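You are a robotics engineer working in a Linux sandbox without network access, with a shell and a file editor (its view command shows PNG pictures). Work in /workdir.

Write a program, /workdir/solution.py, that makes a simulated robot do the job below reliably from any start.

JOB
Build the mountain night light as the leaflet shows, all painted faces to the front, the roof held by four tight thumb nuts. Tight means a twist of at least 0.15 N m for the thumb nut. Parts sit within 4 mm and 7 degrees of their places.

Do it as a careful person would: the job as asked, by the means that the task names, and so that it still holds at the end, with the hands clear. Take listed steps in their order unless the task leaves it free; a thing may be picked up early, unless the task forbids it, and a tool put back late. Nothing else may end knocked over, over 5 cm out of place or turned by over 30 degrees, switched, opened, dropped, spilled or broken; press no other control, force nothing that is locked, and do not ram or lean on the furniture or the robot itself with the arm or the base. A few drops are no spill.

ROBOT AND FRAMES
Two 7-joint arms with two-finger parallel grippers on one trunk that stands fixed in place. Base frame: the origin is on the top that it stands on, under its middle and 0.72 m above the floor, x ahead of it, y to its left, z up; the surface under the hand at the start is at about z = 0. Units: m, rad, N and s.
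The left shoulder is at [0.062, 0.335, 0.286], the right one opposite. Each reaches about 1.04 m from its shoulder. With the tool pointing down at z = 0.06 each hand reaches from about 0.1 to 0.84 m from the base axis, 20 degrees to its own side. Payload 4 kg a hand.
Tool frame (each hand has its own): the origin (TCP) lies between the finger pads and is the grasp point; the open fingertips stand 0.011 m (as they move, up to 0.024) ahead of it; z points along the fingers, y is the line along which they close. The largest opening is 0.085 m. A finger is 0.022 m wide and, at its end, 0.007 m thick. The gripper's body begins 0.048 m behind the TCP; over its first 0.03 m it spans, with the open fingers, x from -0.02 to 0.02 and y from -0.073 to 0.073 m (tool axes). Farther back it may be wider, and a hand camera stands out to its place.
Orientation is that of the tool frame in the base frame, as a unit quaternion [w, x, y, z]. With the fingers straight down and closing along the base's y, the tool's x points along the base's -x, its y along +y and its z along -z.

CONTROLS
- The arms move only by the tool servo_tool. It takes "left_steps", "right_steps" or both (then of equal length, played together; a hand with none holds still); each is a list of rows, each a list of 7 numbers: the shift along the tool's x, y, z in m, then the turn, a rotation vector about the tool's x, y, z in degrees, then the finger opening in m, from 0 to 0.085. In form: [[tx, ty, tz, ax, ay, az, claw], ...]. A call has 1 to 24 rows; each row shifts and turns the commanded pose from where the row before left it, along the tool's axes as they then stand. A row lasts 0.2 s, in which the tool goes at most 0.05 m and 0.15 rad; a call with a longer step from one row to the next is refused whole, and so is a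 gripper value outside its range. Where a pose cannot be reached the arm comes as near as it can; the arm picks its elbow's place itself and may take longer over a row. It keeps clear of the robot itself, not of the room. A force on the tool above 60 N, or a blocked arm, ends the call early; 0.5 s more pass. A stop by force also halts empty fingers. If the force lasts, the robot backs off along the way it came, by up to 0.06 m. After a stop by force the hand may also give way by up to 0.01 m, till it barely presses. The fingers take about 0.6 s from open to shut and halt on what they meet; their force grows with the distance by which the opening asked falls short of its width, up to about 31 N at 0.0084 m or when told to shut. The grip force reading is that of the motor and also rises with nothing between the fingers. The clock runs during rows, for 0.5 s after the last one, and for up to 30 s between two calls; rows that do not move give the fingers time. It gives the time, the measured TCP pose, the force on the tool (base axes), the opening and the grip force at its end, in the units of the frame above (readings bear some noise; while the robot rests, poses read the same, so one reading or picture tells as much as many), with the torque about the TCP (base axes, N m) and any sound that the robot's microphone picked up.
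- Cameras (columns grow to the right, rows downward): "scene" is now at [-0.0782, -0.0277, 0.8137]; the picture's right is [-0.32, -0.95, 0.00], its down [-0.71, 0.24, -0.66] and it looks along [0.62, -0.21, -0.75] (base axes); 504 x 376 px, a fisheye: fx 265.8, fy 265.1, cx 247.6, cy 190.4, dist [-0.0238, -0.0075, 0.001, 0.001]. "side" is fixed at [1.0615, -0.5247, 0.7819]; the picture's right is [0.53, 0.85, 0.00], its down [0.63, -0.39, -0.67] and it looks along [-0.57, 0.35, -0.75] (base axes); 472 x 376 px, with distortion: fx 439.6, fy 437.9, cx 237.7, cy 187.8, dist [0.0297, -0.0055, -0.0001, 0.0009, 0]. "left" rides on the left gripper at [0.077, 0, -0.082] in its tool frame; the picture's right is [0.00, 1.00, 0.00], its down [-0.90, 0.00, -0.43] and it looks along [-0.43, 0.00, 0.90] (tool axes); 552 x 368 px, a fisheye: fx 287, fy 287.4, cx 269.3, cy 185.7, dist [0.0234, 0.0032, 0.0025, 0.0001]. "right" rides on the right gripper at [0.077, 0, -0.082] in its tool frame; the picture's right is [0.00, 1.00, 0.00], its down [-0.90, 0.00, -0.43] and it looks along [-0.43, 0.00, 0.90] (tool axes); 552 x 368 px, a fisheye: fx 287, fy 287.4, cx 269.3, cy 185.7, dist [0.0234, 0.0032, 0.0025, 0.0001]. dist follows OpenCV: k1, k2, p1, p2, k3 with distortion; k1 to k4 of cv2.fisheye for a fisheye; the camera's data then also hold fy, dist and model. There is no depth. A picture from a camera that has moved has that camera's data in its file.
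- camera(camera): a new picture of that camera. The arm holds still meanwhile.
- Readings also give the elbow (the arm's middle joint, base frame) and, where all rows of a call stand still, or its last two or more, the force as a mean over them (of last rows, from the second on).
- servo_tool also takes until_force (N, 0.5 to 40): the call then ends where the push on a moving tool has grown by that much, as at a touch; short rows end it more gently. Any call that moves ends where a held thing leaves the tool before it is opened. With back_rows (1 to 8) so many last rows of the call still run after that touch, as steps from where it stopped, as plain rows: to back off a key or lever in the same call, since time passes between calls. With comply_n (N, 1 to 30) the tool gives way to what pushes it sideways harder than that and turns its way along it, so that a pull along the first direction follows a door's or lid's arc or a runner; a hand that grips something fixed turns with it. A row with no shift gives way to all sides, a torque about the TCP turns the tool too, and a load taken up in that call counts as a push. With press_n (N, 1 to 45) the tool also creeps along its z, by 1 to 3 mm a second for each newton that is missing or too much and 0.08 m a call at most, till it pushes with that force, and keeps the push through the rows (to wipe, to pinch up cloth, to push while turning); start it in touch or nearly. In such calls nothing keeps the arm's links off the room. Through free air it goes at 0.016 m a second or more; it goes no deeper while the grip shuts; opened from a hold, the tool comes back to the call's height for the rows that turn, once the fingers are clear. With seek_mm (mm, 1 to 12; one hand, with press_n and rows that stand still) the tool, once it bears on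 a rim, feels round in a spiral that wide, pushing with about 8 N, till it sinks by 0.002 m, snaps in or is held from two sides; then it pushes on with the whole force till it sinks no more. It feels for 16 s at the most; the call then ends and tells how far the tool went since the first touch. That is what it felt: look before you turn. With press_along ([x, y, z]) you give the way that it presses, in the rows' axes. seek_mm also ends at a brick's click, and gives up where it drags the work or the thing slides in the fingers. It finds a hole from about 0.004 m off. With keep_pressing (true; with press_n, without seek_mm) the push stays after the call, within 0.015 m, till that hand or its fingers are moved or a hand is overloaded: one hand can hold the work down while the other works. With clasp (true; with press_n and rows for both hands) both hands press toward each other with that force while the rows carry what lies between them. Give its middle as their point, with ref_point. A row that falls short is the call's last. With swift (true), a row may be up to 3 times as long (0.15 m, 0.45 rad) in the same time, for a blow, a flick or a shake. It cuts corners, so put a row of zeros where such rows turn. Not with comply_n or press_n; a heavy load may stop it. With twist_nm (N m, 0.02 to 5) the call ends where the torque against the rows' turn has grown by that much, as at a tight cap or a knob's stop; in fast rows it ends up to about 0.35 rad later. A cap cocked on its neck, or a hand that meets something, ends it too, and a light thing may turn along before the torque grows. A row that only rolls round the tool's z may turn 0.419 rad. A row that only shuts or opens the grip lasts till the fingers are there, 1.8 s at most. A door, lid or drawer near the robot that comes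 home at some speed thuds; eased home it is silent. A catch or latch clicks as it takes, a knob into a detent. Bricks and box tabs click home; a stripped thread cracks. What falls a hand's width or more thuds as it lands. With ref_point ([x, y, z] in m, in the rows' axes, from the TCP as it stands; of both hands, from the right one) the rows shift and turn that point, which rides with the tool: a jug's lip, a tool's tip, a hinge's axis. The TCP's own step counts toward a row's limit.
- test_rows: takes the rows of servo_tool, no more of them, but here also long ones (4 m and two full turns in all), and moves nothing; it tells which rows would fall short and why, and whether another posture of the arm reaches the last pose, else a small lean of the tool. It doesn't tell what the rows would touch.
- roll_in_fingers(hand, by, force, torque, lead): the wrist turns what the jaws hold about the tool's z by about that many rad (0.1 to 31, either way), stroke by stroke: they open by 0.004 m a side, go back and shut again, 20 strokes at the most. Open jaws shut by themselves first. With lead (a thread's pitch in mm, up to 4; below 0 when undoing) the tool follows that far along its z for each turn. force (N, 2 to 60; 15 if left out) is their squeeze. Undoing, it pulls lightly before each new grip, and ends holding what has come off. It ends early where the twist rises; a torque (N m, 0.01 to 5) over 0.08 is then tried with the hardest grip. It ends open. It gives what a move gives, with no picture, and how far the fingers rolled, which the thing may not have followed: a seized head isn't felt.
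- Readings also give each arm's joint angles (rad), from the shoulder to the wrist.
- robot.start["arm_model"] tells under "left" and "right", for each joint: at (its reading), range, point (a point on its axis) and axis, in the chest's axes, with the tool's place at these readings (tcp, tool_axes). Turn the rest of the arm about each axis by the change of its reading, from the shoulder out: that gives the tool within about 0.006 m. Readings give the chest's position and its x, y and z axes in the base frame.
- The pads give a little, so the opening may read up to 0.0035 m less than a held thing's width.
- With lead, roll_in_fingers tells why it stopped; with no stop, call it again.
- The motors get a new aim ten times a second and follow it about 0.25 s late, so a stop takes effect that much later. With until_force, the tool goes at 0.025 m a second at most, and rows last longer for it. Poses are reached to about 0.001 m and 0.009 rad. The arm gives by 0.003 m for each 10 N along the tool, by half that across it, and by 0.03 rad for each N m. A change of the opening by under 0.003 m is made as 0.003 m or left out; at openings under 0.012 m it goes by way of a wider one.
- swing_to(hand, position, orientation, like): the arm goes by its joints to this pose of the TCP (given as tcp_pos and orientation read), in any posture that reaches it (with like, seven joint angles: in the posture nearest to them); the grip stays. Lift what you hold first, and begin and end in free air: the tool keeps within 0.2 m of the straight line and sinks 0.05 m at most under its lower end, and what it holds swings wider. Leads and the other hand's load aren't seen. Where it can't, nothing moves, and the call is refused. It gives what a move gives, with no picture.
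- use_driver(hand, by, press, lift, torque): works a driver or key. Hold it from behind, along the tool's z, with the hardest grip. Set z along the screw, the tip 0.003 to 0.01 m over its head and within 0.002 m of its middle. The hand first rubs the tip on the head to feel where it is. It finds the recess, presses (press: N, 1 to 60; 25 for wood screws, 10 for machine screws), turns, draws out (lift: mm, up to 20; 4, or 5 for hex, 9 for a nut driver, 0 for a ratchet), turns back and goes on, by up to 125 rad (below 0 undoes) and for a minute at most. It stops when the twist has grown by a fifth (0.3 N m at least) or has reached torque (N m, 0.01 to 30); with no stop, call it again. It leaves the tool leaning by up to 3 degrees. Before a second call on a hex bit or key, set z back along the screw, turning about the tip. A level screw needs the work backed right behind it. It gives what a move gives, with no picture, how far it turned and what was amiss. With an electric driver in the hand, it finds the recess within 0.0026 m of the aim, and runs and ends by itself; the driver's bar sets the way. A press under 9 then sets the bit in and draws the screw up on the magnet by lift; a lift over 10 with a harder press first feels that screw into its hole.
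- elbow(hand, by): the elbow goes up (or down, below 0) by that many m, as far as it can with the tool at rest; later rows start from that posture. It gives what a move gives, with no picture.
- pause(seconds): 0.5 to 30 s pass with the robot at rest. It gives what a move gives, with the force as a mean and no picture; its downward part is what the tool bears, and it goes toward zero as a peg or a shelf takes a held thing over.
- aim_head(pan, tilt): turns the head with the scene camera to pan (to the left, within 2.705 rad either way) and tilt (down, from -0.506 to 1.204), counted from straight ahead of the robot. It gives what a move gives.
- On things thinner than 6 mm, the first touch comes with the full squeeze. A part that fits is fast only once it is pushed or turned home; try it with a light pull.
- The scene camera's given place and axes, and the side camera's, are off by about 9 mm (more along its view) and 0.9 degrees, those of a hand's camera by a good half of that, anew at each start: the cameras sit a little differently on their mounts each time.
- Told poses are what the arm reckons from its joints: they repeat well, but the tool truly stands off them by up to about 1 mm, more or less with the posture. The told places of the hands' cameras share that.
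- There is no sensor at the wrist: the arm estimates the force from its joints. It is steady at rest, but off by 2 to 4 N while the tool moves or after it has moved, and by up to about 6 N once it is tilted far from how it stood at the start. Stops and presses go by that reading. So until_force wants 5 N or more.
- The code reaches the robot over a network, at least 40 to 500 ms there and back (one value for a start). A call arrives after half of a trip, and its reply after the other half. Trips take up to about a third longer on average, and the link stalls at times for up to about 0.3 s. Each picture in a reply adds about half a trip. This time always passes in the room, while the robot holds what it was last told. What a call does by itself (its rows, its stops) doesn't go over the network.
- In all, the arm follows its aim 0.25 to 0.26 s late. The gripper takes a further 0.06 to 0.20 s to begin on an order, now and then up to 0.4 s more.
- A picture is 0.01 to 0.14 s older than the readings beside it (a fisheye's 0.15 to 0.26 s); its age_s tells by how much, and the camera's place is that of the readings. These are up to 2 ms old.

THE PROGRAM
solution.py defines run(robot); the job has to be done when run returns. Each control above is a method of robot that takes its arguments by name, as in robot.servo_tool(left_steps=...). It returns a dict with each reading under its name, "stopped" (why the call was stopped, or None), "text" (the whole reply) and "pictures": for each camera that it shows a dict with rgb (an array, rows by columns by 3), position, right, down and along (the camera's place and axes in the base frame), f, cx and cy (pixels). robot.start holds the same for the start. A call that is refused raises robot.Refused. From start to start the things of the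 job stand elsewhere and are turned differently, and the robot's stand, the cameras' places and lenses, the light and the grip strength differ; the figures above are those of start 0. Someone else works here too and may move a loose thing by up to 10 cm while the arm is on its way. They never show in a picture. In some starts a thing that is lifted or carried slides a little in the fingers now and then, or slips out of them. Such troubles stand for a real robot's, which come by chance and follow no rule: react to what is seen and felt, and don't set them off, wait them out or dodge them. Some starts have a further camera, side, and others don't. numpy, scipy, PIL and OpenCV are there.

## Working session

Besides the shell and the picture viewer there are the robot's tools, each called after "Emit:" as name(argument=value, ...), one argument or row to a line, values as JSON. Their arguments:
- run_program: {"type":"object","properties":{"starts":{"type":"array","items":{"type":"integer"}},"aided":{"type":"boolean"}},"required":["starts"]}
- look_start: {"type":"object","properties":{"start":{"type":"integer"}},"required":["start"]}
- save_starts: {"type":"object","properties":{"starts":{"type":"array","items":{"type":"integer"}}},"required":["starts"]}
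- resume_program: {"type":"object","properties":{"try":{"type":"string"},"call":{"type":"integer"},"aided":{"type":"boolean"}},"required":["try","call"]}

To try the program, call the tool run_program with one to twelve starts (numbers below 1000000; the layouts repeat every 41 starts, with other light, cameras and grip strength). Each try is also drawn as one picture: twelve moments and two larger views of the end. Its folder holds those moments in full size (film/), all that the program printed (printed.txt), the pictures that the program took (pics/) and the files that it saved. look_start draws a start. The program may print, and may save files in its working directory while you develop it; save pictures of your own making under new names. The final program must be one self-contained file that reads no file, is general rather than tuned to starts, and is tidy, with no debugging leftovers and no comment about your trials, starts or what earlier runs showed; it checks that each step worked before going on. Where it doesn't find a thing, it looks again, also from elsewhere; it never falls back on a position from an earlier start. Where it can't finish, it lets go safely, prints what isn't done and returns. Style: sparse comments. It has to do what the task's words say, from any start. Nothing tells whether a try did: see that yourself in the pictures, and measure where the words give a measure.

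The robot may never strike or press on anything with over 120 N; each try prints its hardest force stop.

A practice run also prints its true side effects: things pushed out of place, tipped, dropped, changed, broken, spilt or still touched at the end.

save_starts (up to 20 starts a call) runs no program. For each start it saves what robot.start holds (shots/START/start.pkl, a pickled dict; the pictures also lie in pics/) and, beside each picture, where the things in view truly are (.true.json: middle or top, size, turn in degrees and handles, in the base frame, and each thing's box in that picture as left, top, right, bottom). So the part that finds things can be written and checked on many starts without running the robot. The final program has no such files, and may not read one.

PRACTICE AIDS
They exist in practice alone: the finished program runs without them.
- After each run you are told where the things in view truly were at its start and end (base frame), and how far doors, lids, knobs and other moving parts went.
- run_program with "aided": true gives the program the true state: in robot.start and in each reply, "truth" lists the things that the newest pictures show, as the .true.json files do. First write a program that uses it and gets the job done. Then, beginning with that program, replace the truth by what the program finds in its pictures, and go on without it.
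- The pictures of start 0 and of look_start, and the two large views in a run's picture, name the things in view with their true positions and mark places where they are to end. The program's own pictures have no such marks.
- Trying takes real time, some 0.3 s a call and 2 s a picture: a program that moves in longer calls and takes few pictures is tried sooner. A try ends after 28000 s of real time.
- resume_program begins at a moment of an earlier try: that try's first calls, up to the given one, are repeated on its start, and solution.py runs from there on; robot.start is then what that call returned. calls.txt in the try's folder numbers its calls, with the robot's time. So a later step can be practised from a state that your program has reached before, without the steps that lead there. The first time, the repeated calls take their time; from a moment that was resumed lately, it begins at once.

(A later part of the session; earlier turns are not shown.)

```bash
cd /workdir && cat src/10_core.py
```

```text
"""Builds the mountain night light in the leaflet's order."""
from contextlib import suppress
from copy import copy
from functools import cache

import cv2
import numpy as np
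from scipy.ndimage import map_coordinates, maximum_filter
from scipy.optimize import least_squares
from scipy.spatial import KDTree
from scipy.spatial.transform import Rotation

MM = 0.001


class Trouble(Exception):
    """A step did not work."""


class Missing(Trouble):
    """Something was not found."""


class Pose:
    def __init__(self, p=(0, 0, 0), R=None):
        self.p = np.array(p, float)
        self.R = np.eye(3) if R is None else np.array(R, float)

    def __mul__(self, other):
        return Pose(self.p + self.R @ other.p, self.R @ other.R)

    def __call__(self, points):
        return np.asarray(points, float) @ self.R.T + self.p

    def inv(self):
        return Pose(-self.R.T @ self.p, self.R.T)

    def raised(self, millimetres):
        return Pose(self.p + [0, 0, millimetres * MM], self.R)

    def at_height(self, z):
        return Pose([self.p[0], self.p[1], z], self.R)

    @property
    def yaw(self):
        return float(np.degrees(np.arctan2(self.R[1, 0], self.R[0, 0])))


def rotvec(R):
    return Rotation.from_matrix(R).as_rotvec()


def place(x=0.0, y=0.0, z=0.0, yaw=0.0, pitch=0.0, roll=0.0):
    """A pose from millimetres and degrees."""
    R = Rotation.from_euler("ZYX", [yaw, pitch, roll], degrees=True).as_matrix()
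    return Pose(np.array([x, y, z]) * MM, R)


def nudge(v):
    """A small motion: three shifts in millimetres and a rotation vector in degrees."""
    return Pose(np.array(v[:3]) * MM, Rotation.from_rotvec(v[3:], degrees=True).as_matrix())


def apart(a, b):
    """The distance in millimetres and the angle in degrees between two poses."""
    return np.linalg.norm(a.p - b.p) / MM, np.degrees(np.linalg.norm(rotvec(a.R.T @ b.R)))


def wrap(angle, period=360.0):
    return (angle + period / 2) % period - period / 2


DOWN = place(roll=180)
TIP = 24.3
WRIST = np.array([0, 0, -0.3095])
NEAREST, FARTHEST = 0.26, 0.72
UPPER_ARM, FOREARM = 0.42, 0.315
TRAVEL = 200.0
LEANS = (0, 4, -4, 8, -8, 12, -12, 16, 20)
LENS = Pose([0.077, 0, -0.082], np.array([[0, 1, 0], [-0.9026, 0, -0.4304], [-0.4304, 0, 0.9026]]).T)
SIGHT = Pose(LENS.p).inv()


def tip_at(opening):
    """How far the fingertips stand ahead of the TCP."""
    return 11.0 + 57.15 * (np.sqrt(1 - ((opening / 2 - 5.7) / 57.15) ** 2) - 0.762)


class Arm:
    """One arm. Rows are relative to the commanded pose, so that pose is tracked as `aim`.

    While it carries a `part`, `holding` is the jaws' width and `hold` is the tool's pose on the part.
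    """

    def __init__(self, robot, side):
        self.robot, self.side = robot, side
        model = robot.start["arm_model"][side]
        self.shoulder = np.add(robot.start["chest position"], model["point"][1])
        self.sense = np.sign(np.dot(model["axis"][6], model["tool_axes"][2]))
        self.rest = place(380, 560 * np.sign(self.shoulder[1]), 400, 80 * np.sign(self.shoulder[1])) * DOWN
        self.read(robot.start)
        self.aim, self.claw = self.pose, 0.085
        self.mount = self.holding = self.strength = self.part = self.hold = None

    def read(self, reply):
        get = lambda name: reply[f"{self.side}_{name}"]
        w, x, y, z = get("orientation")
        self.pose = Pose(get("tcp_pos"), Rotation.from_quat([x, y, z, w]).as_matrix())
        self.force = np.array(get("wrist_force"))
        self.twist, self.squeeze = get("torque")[2], get("grasp_force")
        self.joints = np.array(get("joint angles"))
        self.reversed = self.joints[1] < 0 and abs(self.joints[0]) > 1.0
        self.width = get("gripper_width") / MM
        self.reply = reply
        return reply

    def heed(self, shift=0.5, turn=0.2):
        """Draws the aim toward the measured pose, which scatters round the commanded one."""
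        off = Rotation.from_rotvec(turn * rotvec(self.aim.R.T @ self.pose.R))
        self.aim = Pose(self.aim.p + shift * (self.pose.p - self.aim.p), self.aim.R @ off.as_matrix())

    def strain(self, pose):
        """By how many millimetres a pose lies outside the arm's easy reach."""
        span = np.linalg.norm(pose(WRIST) - self.shoulder)
        return max(NEAREST - span, span - FARTHEST, 0.0) / MM

    def within_reach(self, pose, easy=False):
        """The nearest pose of the same height in reach; an easy one also keeps the elbow ahead of the shoulder."""
        way = pose(WRIST) - self.shoulder
        out = np.clip(np.linalg.norm(way), NEAREST, FARTHEST) ** 2 - way[2] ** 2
        if easy:
            out = max(out, (FOREARM + 0.06) ** 2 - (way[2] - UPPER_ARM) ** 2)
        stretch = np.sqrt(out) / np.hypot(*way[:2]) - 1
        return Pose(pose.p + way * [stretch, stretch, 0], pose.R)

    def turn_to(self, goal):
        """The turn about the vertical to a goal, the way round that the wrist allows, and the wrist's angle there."""
        here, there = (np.degrees(np.arctan2(*(pose(WRIST) - self.shoulder)[1::-1])) for pose in (self.aim, goal))
        turn = wrap(goal.yaw - self.aim.yaw)
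        joint = np.degrees(self.joints[6]) - self.sense * (turn - wrap(there - here))
        return turn + self.sense * (joint - wrap(joint)), wrap(joint)

    def rows_to(self, goal, step=40.0, turn=8.0):
        start = self.aim
        spin = rotvec(start.R.T @ goal.R)
        distance, angle = apart(start, goal)
        n = max(1, int(np.ceil(max(distance / step, angle / turn) - 1e-6)))
        rows = []
        for i in range(n):
            R = start.R @ Rotation.from_rotvec(spin * i / n).as_matrix()
            rows.append([*(R.T @ (goal.p - start.p) / n), *np.degrees(spin / n), self.claw])
        self.aim = goal
        return rows

    def rows_round(self, angle, sink=0.0, step=12.0):
        """Rows that roll the tool clockwise about its own axis while it sinks by some millimetres."""
        n = max(1, round(abs(angle) / step))
        self.aim = self.aim * place(z=sink, yaw=angle)
        return [[0, 0, sink * MM / n, 0, 0, angle / n, self.claw]] * n

    def rows_still(self, opening, count=1):
        self.claw = opening * MM
        return [[0, 0, 0, 0, 0, 0, self.claw]] * count

    def send(self, rows, **options):
        """Plays rows and tells whether the touch or twist that was asked for ended them."""
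        stopped = ""
        for i in range(0, len(rows), 24):
            steps = [[float(v) for v in row] for row in rows[i:i + 24]]
            reply = self.read(self.robot.servo_tool(**{f"{self.side}_steps": steps}, **options))
            stopped = reply["stopped"]
            if stopped:
                self.heed(1.0, 0.0 if "as was asked" in stopped else 1.0)
                break
        if self.holding and self.width < self.holding - 2.5:
            self.holding = None
            raise Trouble("it slipped out of the fingers")
        if stopped and "asked" not in stopped:
            raise Trouble(stopped)
        if "out of reach" in self.reply["text"] and max(apart(self.aim, self.pose)) > 2.5:
            self.heed(1.0, 1.0)
            raise Trouble("a pose is out of reach")
        return bool(stopped)

    def move(self, *goals, step=40.0, turn=8.0):
        self.send([row for goal in goals for row in self.rows_to(goal, step, turn)])
        self.heed()

    def feel(self, goal, force, step=1.0):
        """Goes toward a pose and tells whether the tool met something."""
        return self.send(self.rows_to(goal, step), until_force=force)

    def travel(self, goal, height=TRAVEL):
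        """Rises to `height` millimetres, crosses over to a pose and comes down to it."""
        start = self.within_reach(self.aim.at_height(max(height * MM, self.aim.p[2])))
        end = self.within_reach(goal.at_height(max(height * MM, goal.p[2])))
        turn = self.turn_to(end)[0]
        lean = rotvec((place(yaw=turn).R @ start.R).T @ end.R)
        way = [Pose(start.p + (end.p - start.p) * s,
                    place(yaw=turn * s).R @ start.R @ Rotation.from_rotvec(lean * s).as_matrix())
               for s in np.linspace(0, 1, 2 + int(abs(turn) / 90))]
        way = [self.aim, *way, goal]
        self.move(*[b for a, b in zip(way, way[1:]) if max(apart(a, b)) > 0.01] or [goal])

    def raise_elbow(self):
        with suppress(self.robot.Refused):
            self.read(self.robot.elbow(hand=self.side, by=0.2))

    def park(self):
        """Goes out of the way, and turns the shoulder back if it has come to face the rear."""
        self.travel(self.rest, 400)
        if self.reversed:
            like = wrap(self.joints * [1, -1, 1, 1, 1, 1, 1] + [np.pi, 0, np.pi, 0, 0, 0, 0], 2 * np.pi)
            quaternion = np.roll(Rotation.from_matrix(self.rest.R).as_quat(), 1)
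            with suppress(self.robot.Refused):
                self.read(self.robot.swing_to(hand=self.side, position=self.rest.p.tolist(),
                                              orientation=quaternion.tolist(), like=like.tolist()))
            self.heed(1.0, 1.0)

    def jaws(self, opening):
        self.holding = None
        self.send(self.rows_still(opening, 3))

    def grasp(self, width, doubt=1.5):
        self.jaws(0)
        log("  gripped", show(self.aim.inv() * self.pose), self.width, self.squeeze, self.force)
        if self.width < 2 or abs(self.width - width) > doubt:
            self.jaws(min(max(self.width + 4, width + 10), 85))
            raise Trouble("the fingers did not close on it")
        self.holding, self.strength = self.width, self.squeeze
        self.heed()

    def look(self):
        self.read(self.robot.pause(seconds=0.5))
        self.heed(0.5, 0.3)
        picture = self.robot.camera(camera=self.side)["pictures"][self.side]
        shot = Shot(picture, self.mount or Pose(), self.pose, self.width)
        if self.holding:
            shot.blockers.append(Box(self.pose * self.hold.inv(), *self.part.box))
        return shot

    def look_at(self, spot, height, leans=LEANS):
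        """A picture from `height` millimetres over a spot, with the hand heading as the spot does."""
        poses = [spot * place(z=height, pitch=-lean) * DOWN * SIGHT for lean in leans]
        pose = min((pose.at_height(max(pose.p[2], TRAVEL * MM)) for pose in poses), key=self.strain)
        self.travel(self.within_reach(pose, easy=True))
        return self.look()

    def look_closely(self, point):
        """Pictures of a place from all sides."""
        spot = place(*point[:2] / MM, 25, np.degrees(np.arctan2(*(point - self.shoulder)[1::-1])))
        middle, shots = self.sense * self.turn_to(spot * DOWN)[1], []
        for yaw in (-140, -70, 0, 70, 140):
            poses = [spot * place(pitch=lean) * place(yaw=middle + yaw) * place(130, 0, 270) * DOWN * SIGHT
                     for lean in (0, 6, -6, 12, -12, 18, 24)]
            poses = [pose.at_height(max(pose.p[2], TRAVEL * MM)) for pose in poses]
            pose = min(poses, key=lambda pose: round(apart(pose, self.within_reach(pose, easy=True))[0]))
            self.travel(self.within_reach(pose, easy=True))
            self.raise_elbow()
            shots.append(self.look())
        return shots
```

```bash
cd /workdir && cat src/40_job.py src/90_run.py
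```

```text
STROKE = 264.0


class Builder(Handler):
    """The leaflet's steps."""

    def __init__(self, robot):
        super().__init__(robot)
        self.worker = None
        self.strokes = 0

    def prepare(self):
        self.idle.park()
        self.find_base()
        for arm in (self.arm, self.idle):
            if not arm.mount:
                self.use(arm)
                self.place_camera()
        corners = [self.base.pose * place(x, y) * grip() for x in (-260, 300) for y in (-130, 110)]
        self.worker = min((self.arm, self.idle), key=lambda arm: sum(map(arm.strain, corners)))
        self.use(self.worker)
        shots = self.look_round(0)
        for thing in self.loose:
            self.search(thing, shots)
        self.arm.raise_elbow()

    def fill(self, key, seat, part):
        self.base.load[key] = seat, part
        self.base.model = base_model(self.base.load)

    def set_sheet(self, sheet):
        rack, slot = sheet.rack, sheet.slot
        if "screen" in sheet.name:
            slot = min((slot, slot * place(yaw=180)), key=lambda s: abs(self.arm.turn_to(self.base.pose * s * DOWN)[1]))
        if not self.arm.holding:
            self.locate(rack, place(45, np.clip(sheet.stall.p[1] / MM, -70, 70)))
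            seats = rack.pose * sheet.stall, self.base.pose * slot
            if self.mishaps:
                self.recover(sheet, seats)
                self.inspect()
            else:
                self.take(sheet, seats[0], self.choose(sheet.holds, *seats))
        self.insert(slot, TAB)
        self.let_go()
        del rack.load[sheet.name]
        self.fill(sheet.name, slot, sheet)

    def locate_upright(self, part, *view):
        """Finds the bar or a pillar, and first stands it up if it lies."""
        try:
            self.locate(part, *view, turns=1 + len(self.mishaps) // 3)
        except Missing:
            self.recover(part)
            self.stand_aside()
            self.use(self.worker)
            self.locate(part, *view, turns=1)

    def set_bar(self):
        """The bar goes in leaning back, clear of the mountain, and rights itself when it is let go."""
        bar, arm = self.bar, self.arm
        x, y, _, _ = SLOTS[bar.name]
        slot, seat = place(x, y - 7.4, -0.5, roll=-16) * place(0, 7.5, bar.hang), place(x, y, bar.hang - TAB)
        if not arm.holding:
            self.locate_upright(bar, place(20))
            self.take(bar, bar.pose, self.choose(bar.holds[:2], bar.pose, self.base.pose * slot))
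        self.insert(slot, 4.4, 0.3)
        arm.jaws(arm.width + 4)
        arm.move(arm.aim * place(z=-16), step=3)
        arm.move(arm.aim * place(z=-70), step=20)
        home = self.base.pose * seat
        fit = Fit([arm.look_at(home * place(40), 250)], bar.model, home, (1, 1, 5, 0, 5, 0.5))
        log("  bar", show(home.inv() * fit.pose), fit.share)
        if fit.share < 0.6 or apart(home, fit.pose)[0] > 4.2:
            raise Trouble("it did not drop into its pocket")
        self.fill(bar.name, seat, bar)

    def set_pillar(self, rod):
        pillar, arm, seat = self.pillar, self.arm, place(*rod, PILLAR_TOP)
        if not arm.holding:
            self.locate_upright(pillar, Pose(), 190)
            poses = pillar.pose, pillar.pose.raised(30), self.base.pose * seat.raised(35)
            self.take(pillar, pillar.pose, self.choose(pillar.holds, *poses))
        self.insert(seat, ROD_TOP, ROD_TOP - 6)
        low = (self.base.pose * seat * arm.hold).raised(23)
        if all(arm.feel(arm.aim.at_height(low.p[2]), force, step=5) for force in (8, 12)) and self.height_over(low) > 8:
            self.stand_aside()
            raise Trouble("it does not slide down its rod")
        self.let_go()
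        pillar.pose = None
        self.fill(rod, seat, pillar)

    def set_roof(self):
        roof, arm, seat = self.roof, self.arm, place(z=ROOF_TOP)
        if not arm.holding:
            self.watch_base(lambda: arm.look_at(self.base.pose * place(60), 290))
            self.locate(roof, place(60))
            poses = roof.pose, roof.pose.raised(150), self.base.pose * seat.raised(20)
            self.take(roof, roof.pose, self.choose(roof.holds, *poses))
        self.insert(seat, ROD_TOP - PILLAR_TOP)
        self.let_go()
        self.base.model, self.base.load = roof_model(ROOF_TOP), {}
        walls = [(x, y, ROOF_TOP - z) for x in range(-90, 91, 10) for y in range(-70, 71, 10) for z in (0, 30, 60)]
        self.posts = np.vstack([self.posts, np.array(walls) * MM])

    def twists(self, count):
        """The torque against some small turns, by the wrist's reading and by how far the wrist lags."""
        arm, readings = self.arm, []
        for _ in range(count):
            arm.send(arm.rows_round(4, step=2))
            readings.append((arm.twist, wrap(arm.pose.yaw - arm.aim.yaw) / 1.5))
        log("  twists", np.mean(readings, 0), np.array(readings).T.round(2).tolist(), arm.squeeze)
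        return np.mean(readings)

    def stroke(self, start, opening, sink):
        """Grips the nut, turns it and goes back with open fingers."""
        arm = self.arm
        arm.send(arm.rows_to(start) + arm.rows_still(opening) + arm.rows_round(STROKE, sink))
        log("  stroke", (arm.pose.p - start.p) / MM @ self.base.pose.R, arm.force, arm.twist, wrap(arm.pose.yaw - arm.aim.yaw) / 1.5, arm.width, arm.squeeze)
        gripped = abs(arm.width - self.nut.width) < 1.5
        arm.send(arm.rows_still(32) + arm.rows_round(-STROKE, -sink))
        arm.heed()
        if not gripped:
            raise Trouble("the fingers missed the nut")

    def pull_tight(self):
        """Turns the nut with the hardest grip and tells whether it resists till the pads slip round it."""
        arm = self.arm
        arm.send(arm.rows_round(8, step=4))
        free = self.twists(6)
        arm.jaws(0)
        felt = []
        while len(felt) < 4 and max(felt, default=0) < 0.3:
            felt.append(self.twists(3) - free)
        arm.send(arm.rows_still(32) + arm.rows_round(-32 - 12 * len(felt)))
        log("  tight?", np.mean(felt), max(felt))
        return np.mean(felt) > 0.08

    def rod_seat(self, rod):
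        """The pose of a nut that is screwed down, with the heading at which the wrist begins a stroke."""
        seat = place(*rod, NUT_TOP)
        wrist = self.arm.turn_to(self.base.pose * seat * DOWN)[1]
        return seat * place(yaw=self.arm.sense * wrist + STROKE / 2)

    def watch_roof(self):
        self.watch_base(lambda: self.arm.look_at(self.base.pose * place(40), 400))

    def set_nut(self, rod):
        nut, arm = self.nut, self.arm
        if not arm.holding:
            self.watch_roof()
            self.locate(nut)
            self.take(nut, nut.pose, self.choose(nut.holds, nut.pose, nut.pose.raised(30), avoid=nut.spots))
            heading = place(yaw=arm.hold.yaw)
            self.source, arm.hold = self.source * heading, heading.inv() * arm.hold
        self.insert(self.rod_seat(rod), ROD_TOP - ROOF_TOP, 6.2)
        arm.jaws(32)
        nut.pose, self.strokes = None, 0

    def tighten(self, rod):
        arm, hold = self.arm, grip(0, 5 - self.nut.hang)
        if self.mishaps:
            arm.claw = 32 * MM
            self.watch_roof()
            arm.travel((self.base.pose * self.rod_seat(rod) * hold).raised(25))
        start = self.base.pose * self.rod_seat(rod) * hold
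        arm.move(start, step=5, turn=4)
        while self.strokes < 9 or not self.pull_tight():
            if self.strokes > 16:
                raise Trouble("the nut does not come tight")
            self.stroke(start, 20.5 if arm.strength > 32 else 0, 2.0 if self.strokes < 2 else 1.0)
            self.strokes += 1
        arm.move(start.raised(20), step=10)
        arm.jaws(14)
        arm.feel(start.raised(5), 5)
        proud = self.height_over(start) + 5 - self.nut.hang
        log("  proud", proud, arm.force)
        arm.move(start.raised(35), step=10)
        if proud > 2:
            raise Trouble("the nut is not down on the roof")
        self.base.load[rod] = place(*rod, NUT_TOP), self.nut

    def steps(self):
        sheets = [(sheet.name, self.set_sheet, sheet) for sheet in self.sheets]
        yield "survey", self.prepare
        yield from sheets[:7]
        yield "light bar", self.set_bar
        yield from sheets[7:]
        for number, rod in enumerate(RODS, 1):
            yield f"pillar {number}", self.set_pillar, rod
        yield "roof", self.set_roof
        for number, rod in enumerate(RODS, 1):
            yield f"nut {number}", self.set_nut, rod
            yield f"tightening nut {number}", self.tighten, rod

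    def back_off(self):
        """Draws both hands out of the work."""
        with suppress(Trouble):
            self.idle.park()
        with suppress(Trouble):
            if self.awkward and self.arm.holding:
                self.put_down(self.source)
            self.awkward = False
            self.arm.move(self.arm.within_reach(self.arm.aim.raised(30)), step=10)
        self.arm.raise_elbow()

    def attempt(self, step, *details):
        """Does a step, and goes at it again after a mishap."""
        self.mishaps = []
        while True:
            try:
                if not self.arm.holding:
                    if self.arm.reversed:
                        self.arm.park()
                    self.use(self.worker)
                return step(*details)
            except Trouble as trouble:
                log("TROUBLE", trouble)
                self.mishaps.append(self.arm.pose.p)
                self.back_off()
                if len(self.mishaps) > (2 if isinstance(trouble, Missing) else 7):
                    raise

    def finish(self):
        """Puts down what is still held and takes both hands clear."""
        with suppress(Trouble):
            if self.arm.holding:
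                self.put_down(self.source)
        for arm in (self.idle, self.arm):
            with suppress(Trouble):
                arm.park()


def run(robot):
    builder = Builder(robot)
    steps = list(builder.steps())
    try:
        while steps:
            builder.attempt(*steps[0][1:])
            steps.pop(0)
    except (Trouble, robot.Refused) as trouble:
        print(f"Stopped at the {steps[0][0]}: {trouble}. Not done: {', '.join(step[0] for step in steps)}.")
    builder.finish()
```

```bash
cd /workdir && cat src/30_kit.py src/35_scene.py
```

```text
# The kit, in millimetres. Each thing's frame has x along its length, y to the back and z up.
MAT_TOP, RACK_TOP, BASE_TOP = 8.0, 20.0, 34.0
TAB, SHEET = 12.0, 4.0
PILLAR_TOP, ROOF_TOP, ROD_TOP, NUT_TOP = 100.0, 105.0, 116.0, 119.0
RODS = [(-78, 58), (78, 58), (-78, -58), (78, -58)]
SLOTS = {"title plate": (0, -60, 50, 3.6), "pine": (-42, -39, 11, 3.6), "tent": (0, -39, 16, 3.6),
         "cabin": (40, -39, 20, 3.6), "forest": (0, -18, 62, 3.6), "hill": (0, 2, 74, 3.6),
         "mountain": (0, 22, 86, 3.6), "light bar": (0, 40.5, 90.5, 15.4), "sky": (0, 59, 98, 3.6),
         "left screen": (-78, 0, 3.6, 56), "right screen": (78, 0, 3.6, 56)}
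WOOD, WHITE, MAT, LED = (-0.15, -0.3), (0.0, 0.0), (0.1, 0.03), (-0.15, -0.7)


def base_model(filled=()):
    slots = [rectangle(LIGHT, x, y, 0, a, b, dark=True) for name, (x, y, a, b) in SLOTS.items() if name not in filled]
    return [*slots, rectangle(WARM, 0, 0, 0, 180, 140, spacing=3.0, margin=4.0)]


def roof_model(z=0.0):
    return [rectangle(WARM, 0, 0, z, 180, 140, spacing=3.0, margin=4.0),
            rectangle(LIGHT, 0, 0, z + 22, 70, 14, margin=3.0)]


def grip(x=0.0, z=0.0, lean=0.0, yaw=0.0):
    """The tool's pose on a part, with the fingertips at x, z. A positive lean raises the camera."""
    return place(x, 0, z, yaw, -lean) * DOWN * place(z=-TIP)


def grips(x, z, leans=LEANS, yaws=(0, 180)):
    return [grip(x, z, lean, yaw) for yaw in yaws for lean in leans]


def side_grips(spans, depth, sides=(0, 180)):
    """Grips for a part that lies, with their widths. A span is its middle's x and z, its width and its slant."""
    return [(place(x, 0, z, side) * FACE * place(z=depth / 2 - tip_at(width), yaw=slant + turn), width)
            for x, z, width, slant in spans for side in sides for turn in (0, 180)]


class Thing:
    """Something that is found by the edges on its top. It looks the same after a turn of `symmetry` degrees."""

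    def __init__(self, name, size, model, symmetry=180, floor=MAT_TOP, height=0.0):
        length, depth, self.hang = size
        self.name, self.model, self.symmetry, self.top, self.height = name, model, symmetry, floor + self.hang, height
        self.box = (-length / 2, -depth / 2, -self.hang), (length / 2, depth / 2, height)
        self.pose, self.spots, self.load = None, [], {}

    def blockers(self, pose):
        return [Box(pose * seat, *part.box) for seat, part in self.load.values()]


class Part(Thing):
    """Something that is carried by one of its `holds`, on which the jaws read `width`.

    Once it has fallen over, it is found by its `outline` and its `tints` and taken by one of its `pinches`.
    """

    def __init__(self, name, size, model, width, holds, outline=(), tints=(WOOD, WOOD), pinches=(), **more):
        super().__init__(name, size, model, **more)
        self.width, self.holds, self.outline, self.tints, self.pinches = width, holds, outline, tints, list(pinches)
        self.rim = width if self.symmetry else 0.0


class Sheet(Part):
    """A part with a tab. Its frame lies in the middle of its shoulder."""

    def __init__(self, name, rack, stall, paint, skyline, holds, spans, windows=()):
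        x, y, length, width = SLOTS[name]
        self.rack, self.stall, self.slot = rack, place(*stall), place(x, y, yaw=0 if length > width else 90)
        (half, height), tab = np.max(skyline, 0), max(length, width) / 2
        foot = [(half, 0), (tab, 0), (tab, -11.2), (-tab, -11.2), (-tab, 0), (-half, 0)]
        outline = [lines(ANY, corners + corners[:1]) for corners in (skyline + foot, *windows)]
        pinches = side_grips(spans, SHEET)
        for point, inward in zip(outline[0].points[3::7] / MM, outline[0].up[3::7]):
            lean = np.degrees(np.arctan2(inward[0], -inward[1]))
            pinches += [(grip(*(point + 11 * inward)[:2], lean + more) * place(yaw=turn), SHEET)
                        for more in (0, 30, -30) for turn in (0, 180)]
        super().__init__(name, (2 * half, 2 * SHEET, TAB), (), SHEET, holds, outline, (WOOD, paint), pinches,
                         height=height)
        rack.load[name] = self.stall, self


class Kit:
    def __init__(self):
        holes = [circle(WARM, x, y, 0, 7.2, dark=True, count=12) for x, y in RODS]
        lights = [circle(BLUE, x, 0, 0, 6, dark=True, count=10) for x in (-34, -17, 0, 17, 34)]
        self.base = Thing("base", (180, 140, 26), base_model(), 360)
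        self.racks = panels, figures = (
            Thing("panel rack", (130.5, 256, 12), [rectangle(WARM, 0, 0, 0, 130.5, 256, spacing=3.0, margin=3.0)]),
            Thing("figure rack", (164, 28, 12), [rectangle(WARM, 0, 0, 0, 164, 28, margin=2.0)]))
        self.bar = Part(
            "light bar", (90, 15, 26), [rectangle(BLUE, 0, 0, 0, 89.5, 15, margin=2.5), *lights],
            15, grips(8, -9, (8, 12), (0,)) + [grip(-8, -9, 8, 180)], [rectangle(ANY, 0, -13, 0, 90, 26)],
            (WHITE, WHITE), side_grips([(x, -13, 26, 0) for x in (-26, 26, -38, 38)], 12))
        self.pillar = Part(
            "pillar", (16, 16, 100), [circle(LIGHT, 0, 0, 0, 7.0, dark=True, count=16), circle(WARM, 0, 0, 0, 16)],
            16, grips(0, -18, yaws=(0,)), [rectangle(ANY, 0, -50, 0, 17, 100)],
            pinches=side_grips([(0, z, 16, 90) for z in (-60, -72, -85, -45)], 12, range(0, 360, 20)), symmetry=0)
        self.roof = Part("roof", (180, 140, 5), roof_model() + holes, 14, grips(0, 5, yaws=(0,)),
                         floor=RACK_TOP, height=22)
        self.nut = Part(
            "nut", (24, 24, 14), [circle(WARM, 0, 0, 0, 6.8, dark=True, count=16), circle(WARM, 0, 0, 0, 22.4, count=32)],
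            22.7, [grip(0, abs(lean) / 8 - 11.5, lean, yaw) for lean in LEANS for yaw in (0, 30, -30, 60, -60, 90, -90)],
            symmetry=0)
        screen = (WOOD, [(-45, 98), (45, 98)], grips(0, 72),
                  [(x, z, 10.5, 90) for x in (-13, 13, -39.5, 39.5) for z in (45, 32)],
                  [[(x - 8, 16), (x + 8, 16), (x + 8, 75), (x - 8, 75)] for x in (-26, 0, 26)])
        self.sheets = [
            Sheet("title plate", panels, (0, -113), WHITE, [(-50, 16), (50, 16)],
                  [grip(side * x, z, lean, yaw) for side, yaw in ((1, 0), (-1, 180))
                   for x, z, lean in ((18, 5.5, 13), (26, 6, 16), (32, 6, 18), (38, 6.5, 22))],
                  [(-13, 2, 27.5, 0), (13, 2, 27.5, 0), (-39, 8, 16, 0), (39, 8, 16, 0)]),
            Sheet("pine", figures, (-60, 0), (0.33, -0.72), [(-9, 10), (0, 42), (9, 10)],
                  grips(0, 18, (-4, 4, -6, 6)), [(0, -1, 18, 90), (0, -13, 11, 90)]),
            Sheet("tent", figures, (-2, 0), (-0.42, -0.56), [(-14, 4), (0, 30), (14, 4)],
                  grips(0, 14, (4, -4)), [(0, -3, 28, 90), (0, -13, 16, 90)]),
            Sheet("cabin", figures, (58, 0), (-0.9, -0.22), [(-12, 19), (0, 31), (12, 19)],
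                  grips(0, 16, (6, -6, 8, -8)), [(0, -1, 24, 90), (0, -13, 20, 90)]),
            Sheet("forest", panels, (0, -76), (0.3, -0.27),
                  [(-64, 16), (-62, 16), (-51, 46), (-41, 16), (-31, 38), (-23, 16), (41, 16), (50, 42), (59, 16),
                   (64, 16)],
                  grips(-21, 6, (0, 4, -4)) + [grip(-22 - lean / 5, 7 + lean / 10, lean, 180) for lean in range(8, 25, 4)],
                  [(18, 2, 27.5, 0), (26, 2, 27.5, 0)]),
            Sheet("hill", panels, (0, -39), (0.45, -0.05), [(-64, 24), (-42, 38), (-16, 30), (30, 56), (64, 30)],
                  grips(15, 30), [(-19, 11.5, 46, 0), (-50, 19, 38, 0)]),
            Sheet("mountain", panels, (0, -2), (-0.2, 0.5), [(-64, 45), (-26, 80), (4, 53), (25, 63), (64, 35)],
                  grips(-24, 58), [(8, 24, 71, 0), (25, 26, 74, 0)]),
            Sheet("sky", panels, (0, 35), (0.15, 0.07), [(-64, 98), (64, 98)], grips(0, 72), []),
            Sheet("left screen", panels, (0, 74), *screen),
            Sheet("right screen", panels, (0, 113), *screen)]
        self.loose = [*self.racks, self.bar, self.pillar, self.roof, self.nut]


PALM = (((-20, -44, -80), (20, 44, -14)), ((-14, -67, -95), (14, 67, -45)), ((-38, -40, -250), (38, 40, -90)),
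        ((37, -19, -135), (97, 19, -80)), ((-56, -25, -135), (-37, 25, -80)))
FINGER = [lines(LIGHT, [(-7, 34), (-7, 5), (7, 5), (7, 34)], 7.0, 1.0),
          lines(ANY, [(-10.8, 34), (-10.8, 2), (-8, -1), (8, -1), (10.8, 2), (10.8, 34)], 5.0, 1.0),
          circle(LIGHT, 0, 23, 13, 2.8, dark=True, count=10)]


def hand(opening):
    """The hand as boxes in the tool's frame."""
    boxes, tip = list(PALM), tip_at(opening)
    for side in (1, -1):
        for breadth, thickness, back in ((11, 6.5, 0), (11, 13, 7), (14, 31, 37)):
            low, high = sorted((side * opening / 2, side * (opening / 2 + thickness)))
            boxes.append(((-breadth, low, tip - 60), (breadth, high, tip - back)))
    return boxes


@cache
def hand_points(opening):
    grids = [np.meshgrid(*[np.linspace(a, b, int((b - a) / 7) + 2) for a, b in zip(*box)]) for box in hand(opening)]
    faces = [np.stack(grid, -1).take([0, -1], axis).reshape(-1, 3) for grid in grids for axis in range(3)]
    return np.unique(np.vstack(faces), axis=0) * MM


def gap(pose, points, boxes=PALM):
    """The distances in millimetres from some points to the nearest of some boxes."""
    points = pose.inv()(points) / MM
    return np.min([np.linalg.norm(points - np.clip(points, low, high), axis=1) for low, high in boxes], 0)


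def post(x, y, top, radius):
    """Points on an upright cylinder."""
    return np.array([(x + radius * np.cos(a), y + radius * np.sin(a), z)
                     for a in np.arange(8) * np.pi / 4 for z in np.arange(top, 20, -8.0)]) * MM


class Scene(Kit):
    """Where the kit's things are, as the camera of the arm at work sees them."""

    def __init__(self, robot):
        super().__init__()
        self.arm, self.idle = Arm(robot, "right"), Arm(robot, "left")
        self.posts = np.vstack([post(*rod, ROD_TOP, 3) for rod in RODS])

    def find_base(self):
        for x, y, yaw in ((480, -100, 0), (420, -250, 0), (420, 20, 30), (340, -100, 0), (600, -120, 0)):
            spot = place(x, y, BASE_TOP, yaw)
            shot = self.arm.look_at(spot, 400, (15, 20, 25))
            for _, guess in candidates([shot], self.base.model, spot, 220, np.arange(0, 360, 3.0)):
                fit = Fit([shot], self.base.model, guess, (4, 4, 6, 1, 1, 3))
                if fit.share > 0.7 and fit.expected.sum() > 400:
                    self.base.pose = place(*fit.pose.p[:2] / MM, BASE_TOP, fit.pose.yaw)
                    return
        raise Trouble("the base is not in sight")

    def place_camera(self):
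        middle = self.base.pose.yaw + self.arm.sense * self.arm.turn_to(self.base.pose * DOWN)[1]
        shots, guesses = [], []
        for yaw, lean, swing, height in ((0, 0, -14, 290), (-90, 10, -10, 250), (-45, -12, -30, 250),
                                         (45, 20, 10, 250), (90, 10, -10, 250)):
            spot = place(*self.base.pose.p / MM, middle + yaw)
            shot = self.arm.look_at(spot * place(-height * np.tan(np.radians(swing))), height, (lean,))
            for _, guess in candidates([shot], self.base.model, self.base.pose, 130, np.arange(-45, 46, 3.0), 1):
                fit = Fit([shot], self.base.model, guess, (4, 4, 6, 1, 1, 3))
                if fit.share > 0.6:
                    shots.append(shot)
                    guesses.append(fit.pose)
        if len(shots) < 4:
            raise Trouble("the base was seen too seldom to place the camera")
        mount, pose, error = calibrate(shots, self.base.model, guesses, BASE_TOP)
        log("calibrated", self.arm.side, len(shots), error, show(mount), show(pose))
        if error > 0.25:
            raise Trouble("the pictures of the base disagree")
        self.arm.mount, self.base.pose = mount, pose

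    def look_round(self, turn):
        """Pictures of the whole mat, from other places at each turn."""
        x, y = ((0, -20), (-40, -120), (40, 60))[turn]
        return [self.arm.look_at(self.base.pose * place(along + x, y), 330, (15, 20, 25))
                for along in (-210, -30, 130, 270)]

    def search(self, thing, shots, levels=(0.0,)):
        """Notes the places where some pictures seem to show a thing, the likeliest first."""
        yaws = np.arange(-thing.symmetry / 2, thing.symmetry / 2, 3.0) if thing.symmetry else [0.0]
        thing.spots = []
        for level in levels:
            around, found = self.base.pose.at_height((thing.top + level) * MM), []
            for _, guess in candidates(shots, thing.model, around, 450, yaws, 3 if thing.symmetry else 10):
                fit = Fit(shots, thing.model, guess, (3, 3, 0, 0, 0, 3 * bool(thing.symmetry)), thing.blockers(guess))
                x, y, _ = (self.base.pose.inv() * fit.pose).p / MM
                log("  search", thing.name, _, show(self.base.pose.inv() * fit.pose), fit.share, fit.good, fit.expected)
                if fit.shows(0.55) and (abs(x) > 95 or abs(y) > 75):
                    alike = not thing.symmetry and fit.share > 0.87
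                    found.append(((-1, np.hypot(x, y)) if alike else (-fit.share, 0), fit.pose))
            thing.spots += [pose for _, pose in sorted(found, key=lambda entry: entry[0])]

    def refit(self, thing, shot, share=0.6):
        """Corrects a thing's pose by a picture and tells whether the thing is there."""
        blockers = thing.blockers(thing.pose)
        fit = Fit([shot], thing.model, thing.pose, (2, 2, 0.3, 0, 0, 1.0 * bool(thing.symmetry)), blockers)
        log("  refit", thing.name, show(thing.pose.inv() * fit.pose)[:4], fit.share, fit.expected.sum())
        if fit.share < share or fit.expected.sum() < 30:
            return False
        shift, turn = apart(thing.pose, fit.pose)
        if thing is self.base and shift < 1.0 and turn < 0.5:
            fit = Fit([shot], thing.model, thing.pose, (0.12, 0.12, 0.1, 0, 0, 0.03), blockers, (2.5, 1.8))
        thing.pose = fit.pose.at_height(thing.pose.p[2])
        return bool(thing.symmetry) or fit.shows(share)

    def locate(self, thing, over=Pose(), height=270, turns=3):
        """Finds a thing with a look from straight above, and looks round for it if it is not where expected."""
        for turn in range(turns + 1):
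            while thing.pose or thing.spots:
                thing.pose = thing.pose or thing.spots.pop(0)
                if self.refit(thing, self.arm.look_at(thing.pose * over, height)):
                    return
                thing.pose = None
            if turn < turns:
                self.search(thing, self.look_round(turn), (0, -8, 12, -12) if turn else (0,))
        raise Missing(f"the {thing.name} is not in sight")

    def find_base_again(self):
        shot = self.arm.look_at(self.base.pose * place(30), 420)
        last = self.base.pose
        for _, self.base.pose in candidates([shot], self.base.model, last, 130, np.arange(-45, 46, 3.0)):
            if self.refit(self.base, shot, 0.5):
                return
        self.base.pose = last
        raise Missing("the base is not in sight")

    def watch_base(self, look):
        """Corrects the base's pose by the picture that `look` takes of it, wherever it now stands."""
        if not self.refit(self.base, look()):
            self.find_base_again()
            if not self.refit(self.base, look(), 0.5):
                raise Trouble("the base is not clearly seen")

    def find_fallen(self, part, shots, centre):
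        """The score and the pose of a part that lies anyhow near a place, and the relief of all else."""
        relief, rims = Relief(centre, 300), []
        relief.add_floor(shots, MAT, MAT_TOP)
        for thing in (self.base, *self.racks, self.roof):
            for pose in [thing.pose] if thing.pose else thing.spots[:1]:
                low, (x, y, _) = thing.box
                relief.add_box(Box(pose, low, (x, y, 0)))
                rims += [pose(rectangle(ANY, 0, 0, z, 2 * x, 2 * y, margin=0).points) for z in (0, -thing.hang)]
                for name, (seat, other) in thing.load.items():
                    if name != part.name:
                        relief.add_box(Box(pose * seat, *other.box))
        relief.add_points(self.base.pose(self.posts))
        cloud = edge_cloud(shots, centre, 150)
        cloud = cloud[relief.widened(2).under(cloud) > 1.8]
        if len(cloud) < 10:
            return 0.0, None, relief
        search = Search(shots, part, relief)
        search.ignore(np.vstack(rims))
        score, pose = search.best(*search.guesses(cloud, np.exp(-np.hypot(*(cloud - centre).T[:2]) / 0.05), 60000))
        if part is self.bar:
            lights = np.array([edges.points.mean(0) for edges in part.model[1:]])
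            pose = max((pose, pose * place(z=-part.hang) * DOWN),
                       key=lambda pose: sum(likeness(shot.colours(pose(lights)), LED).sum() for shot in shots))
        relief.add_points(cloud[(gap(pose, cloud, [part.box]) > 5) & (relief.widened(2).under(cloud) > 5)])
        log("  fallen", score, show(self.base.pose.inv() * pose), len(cloud))
        return score, pose, relief
```

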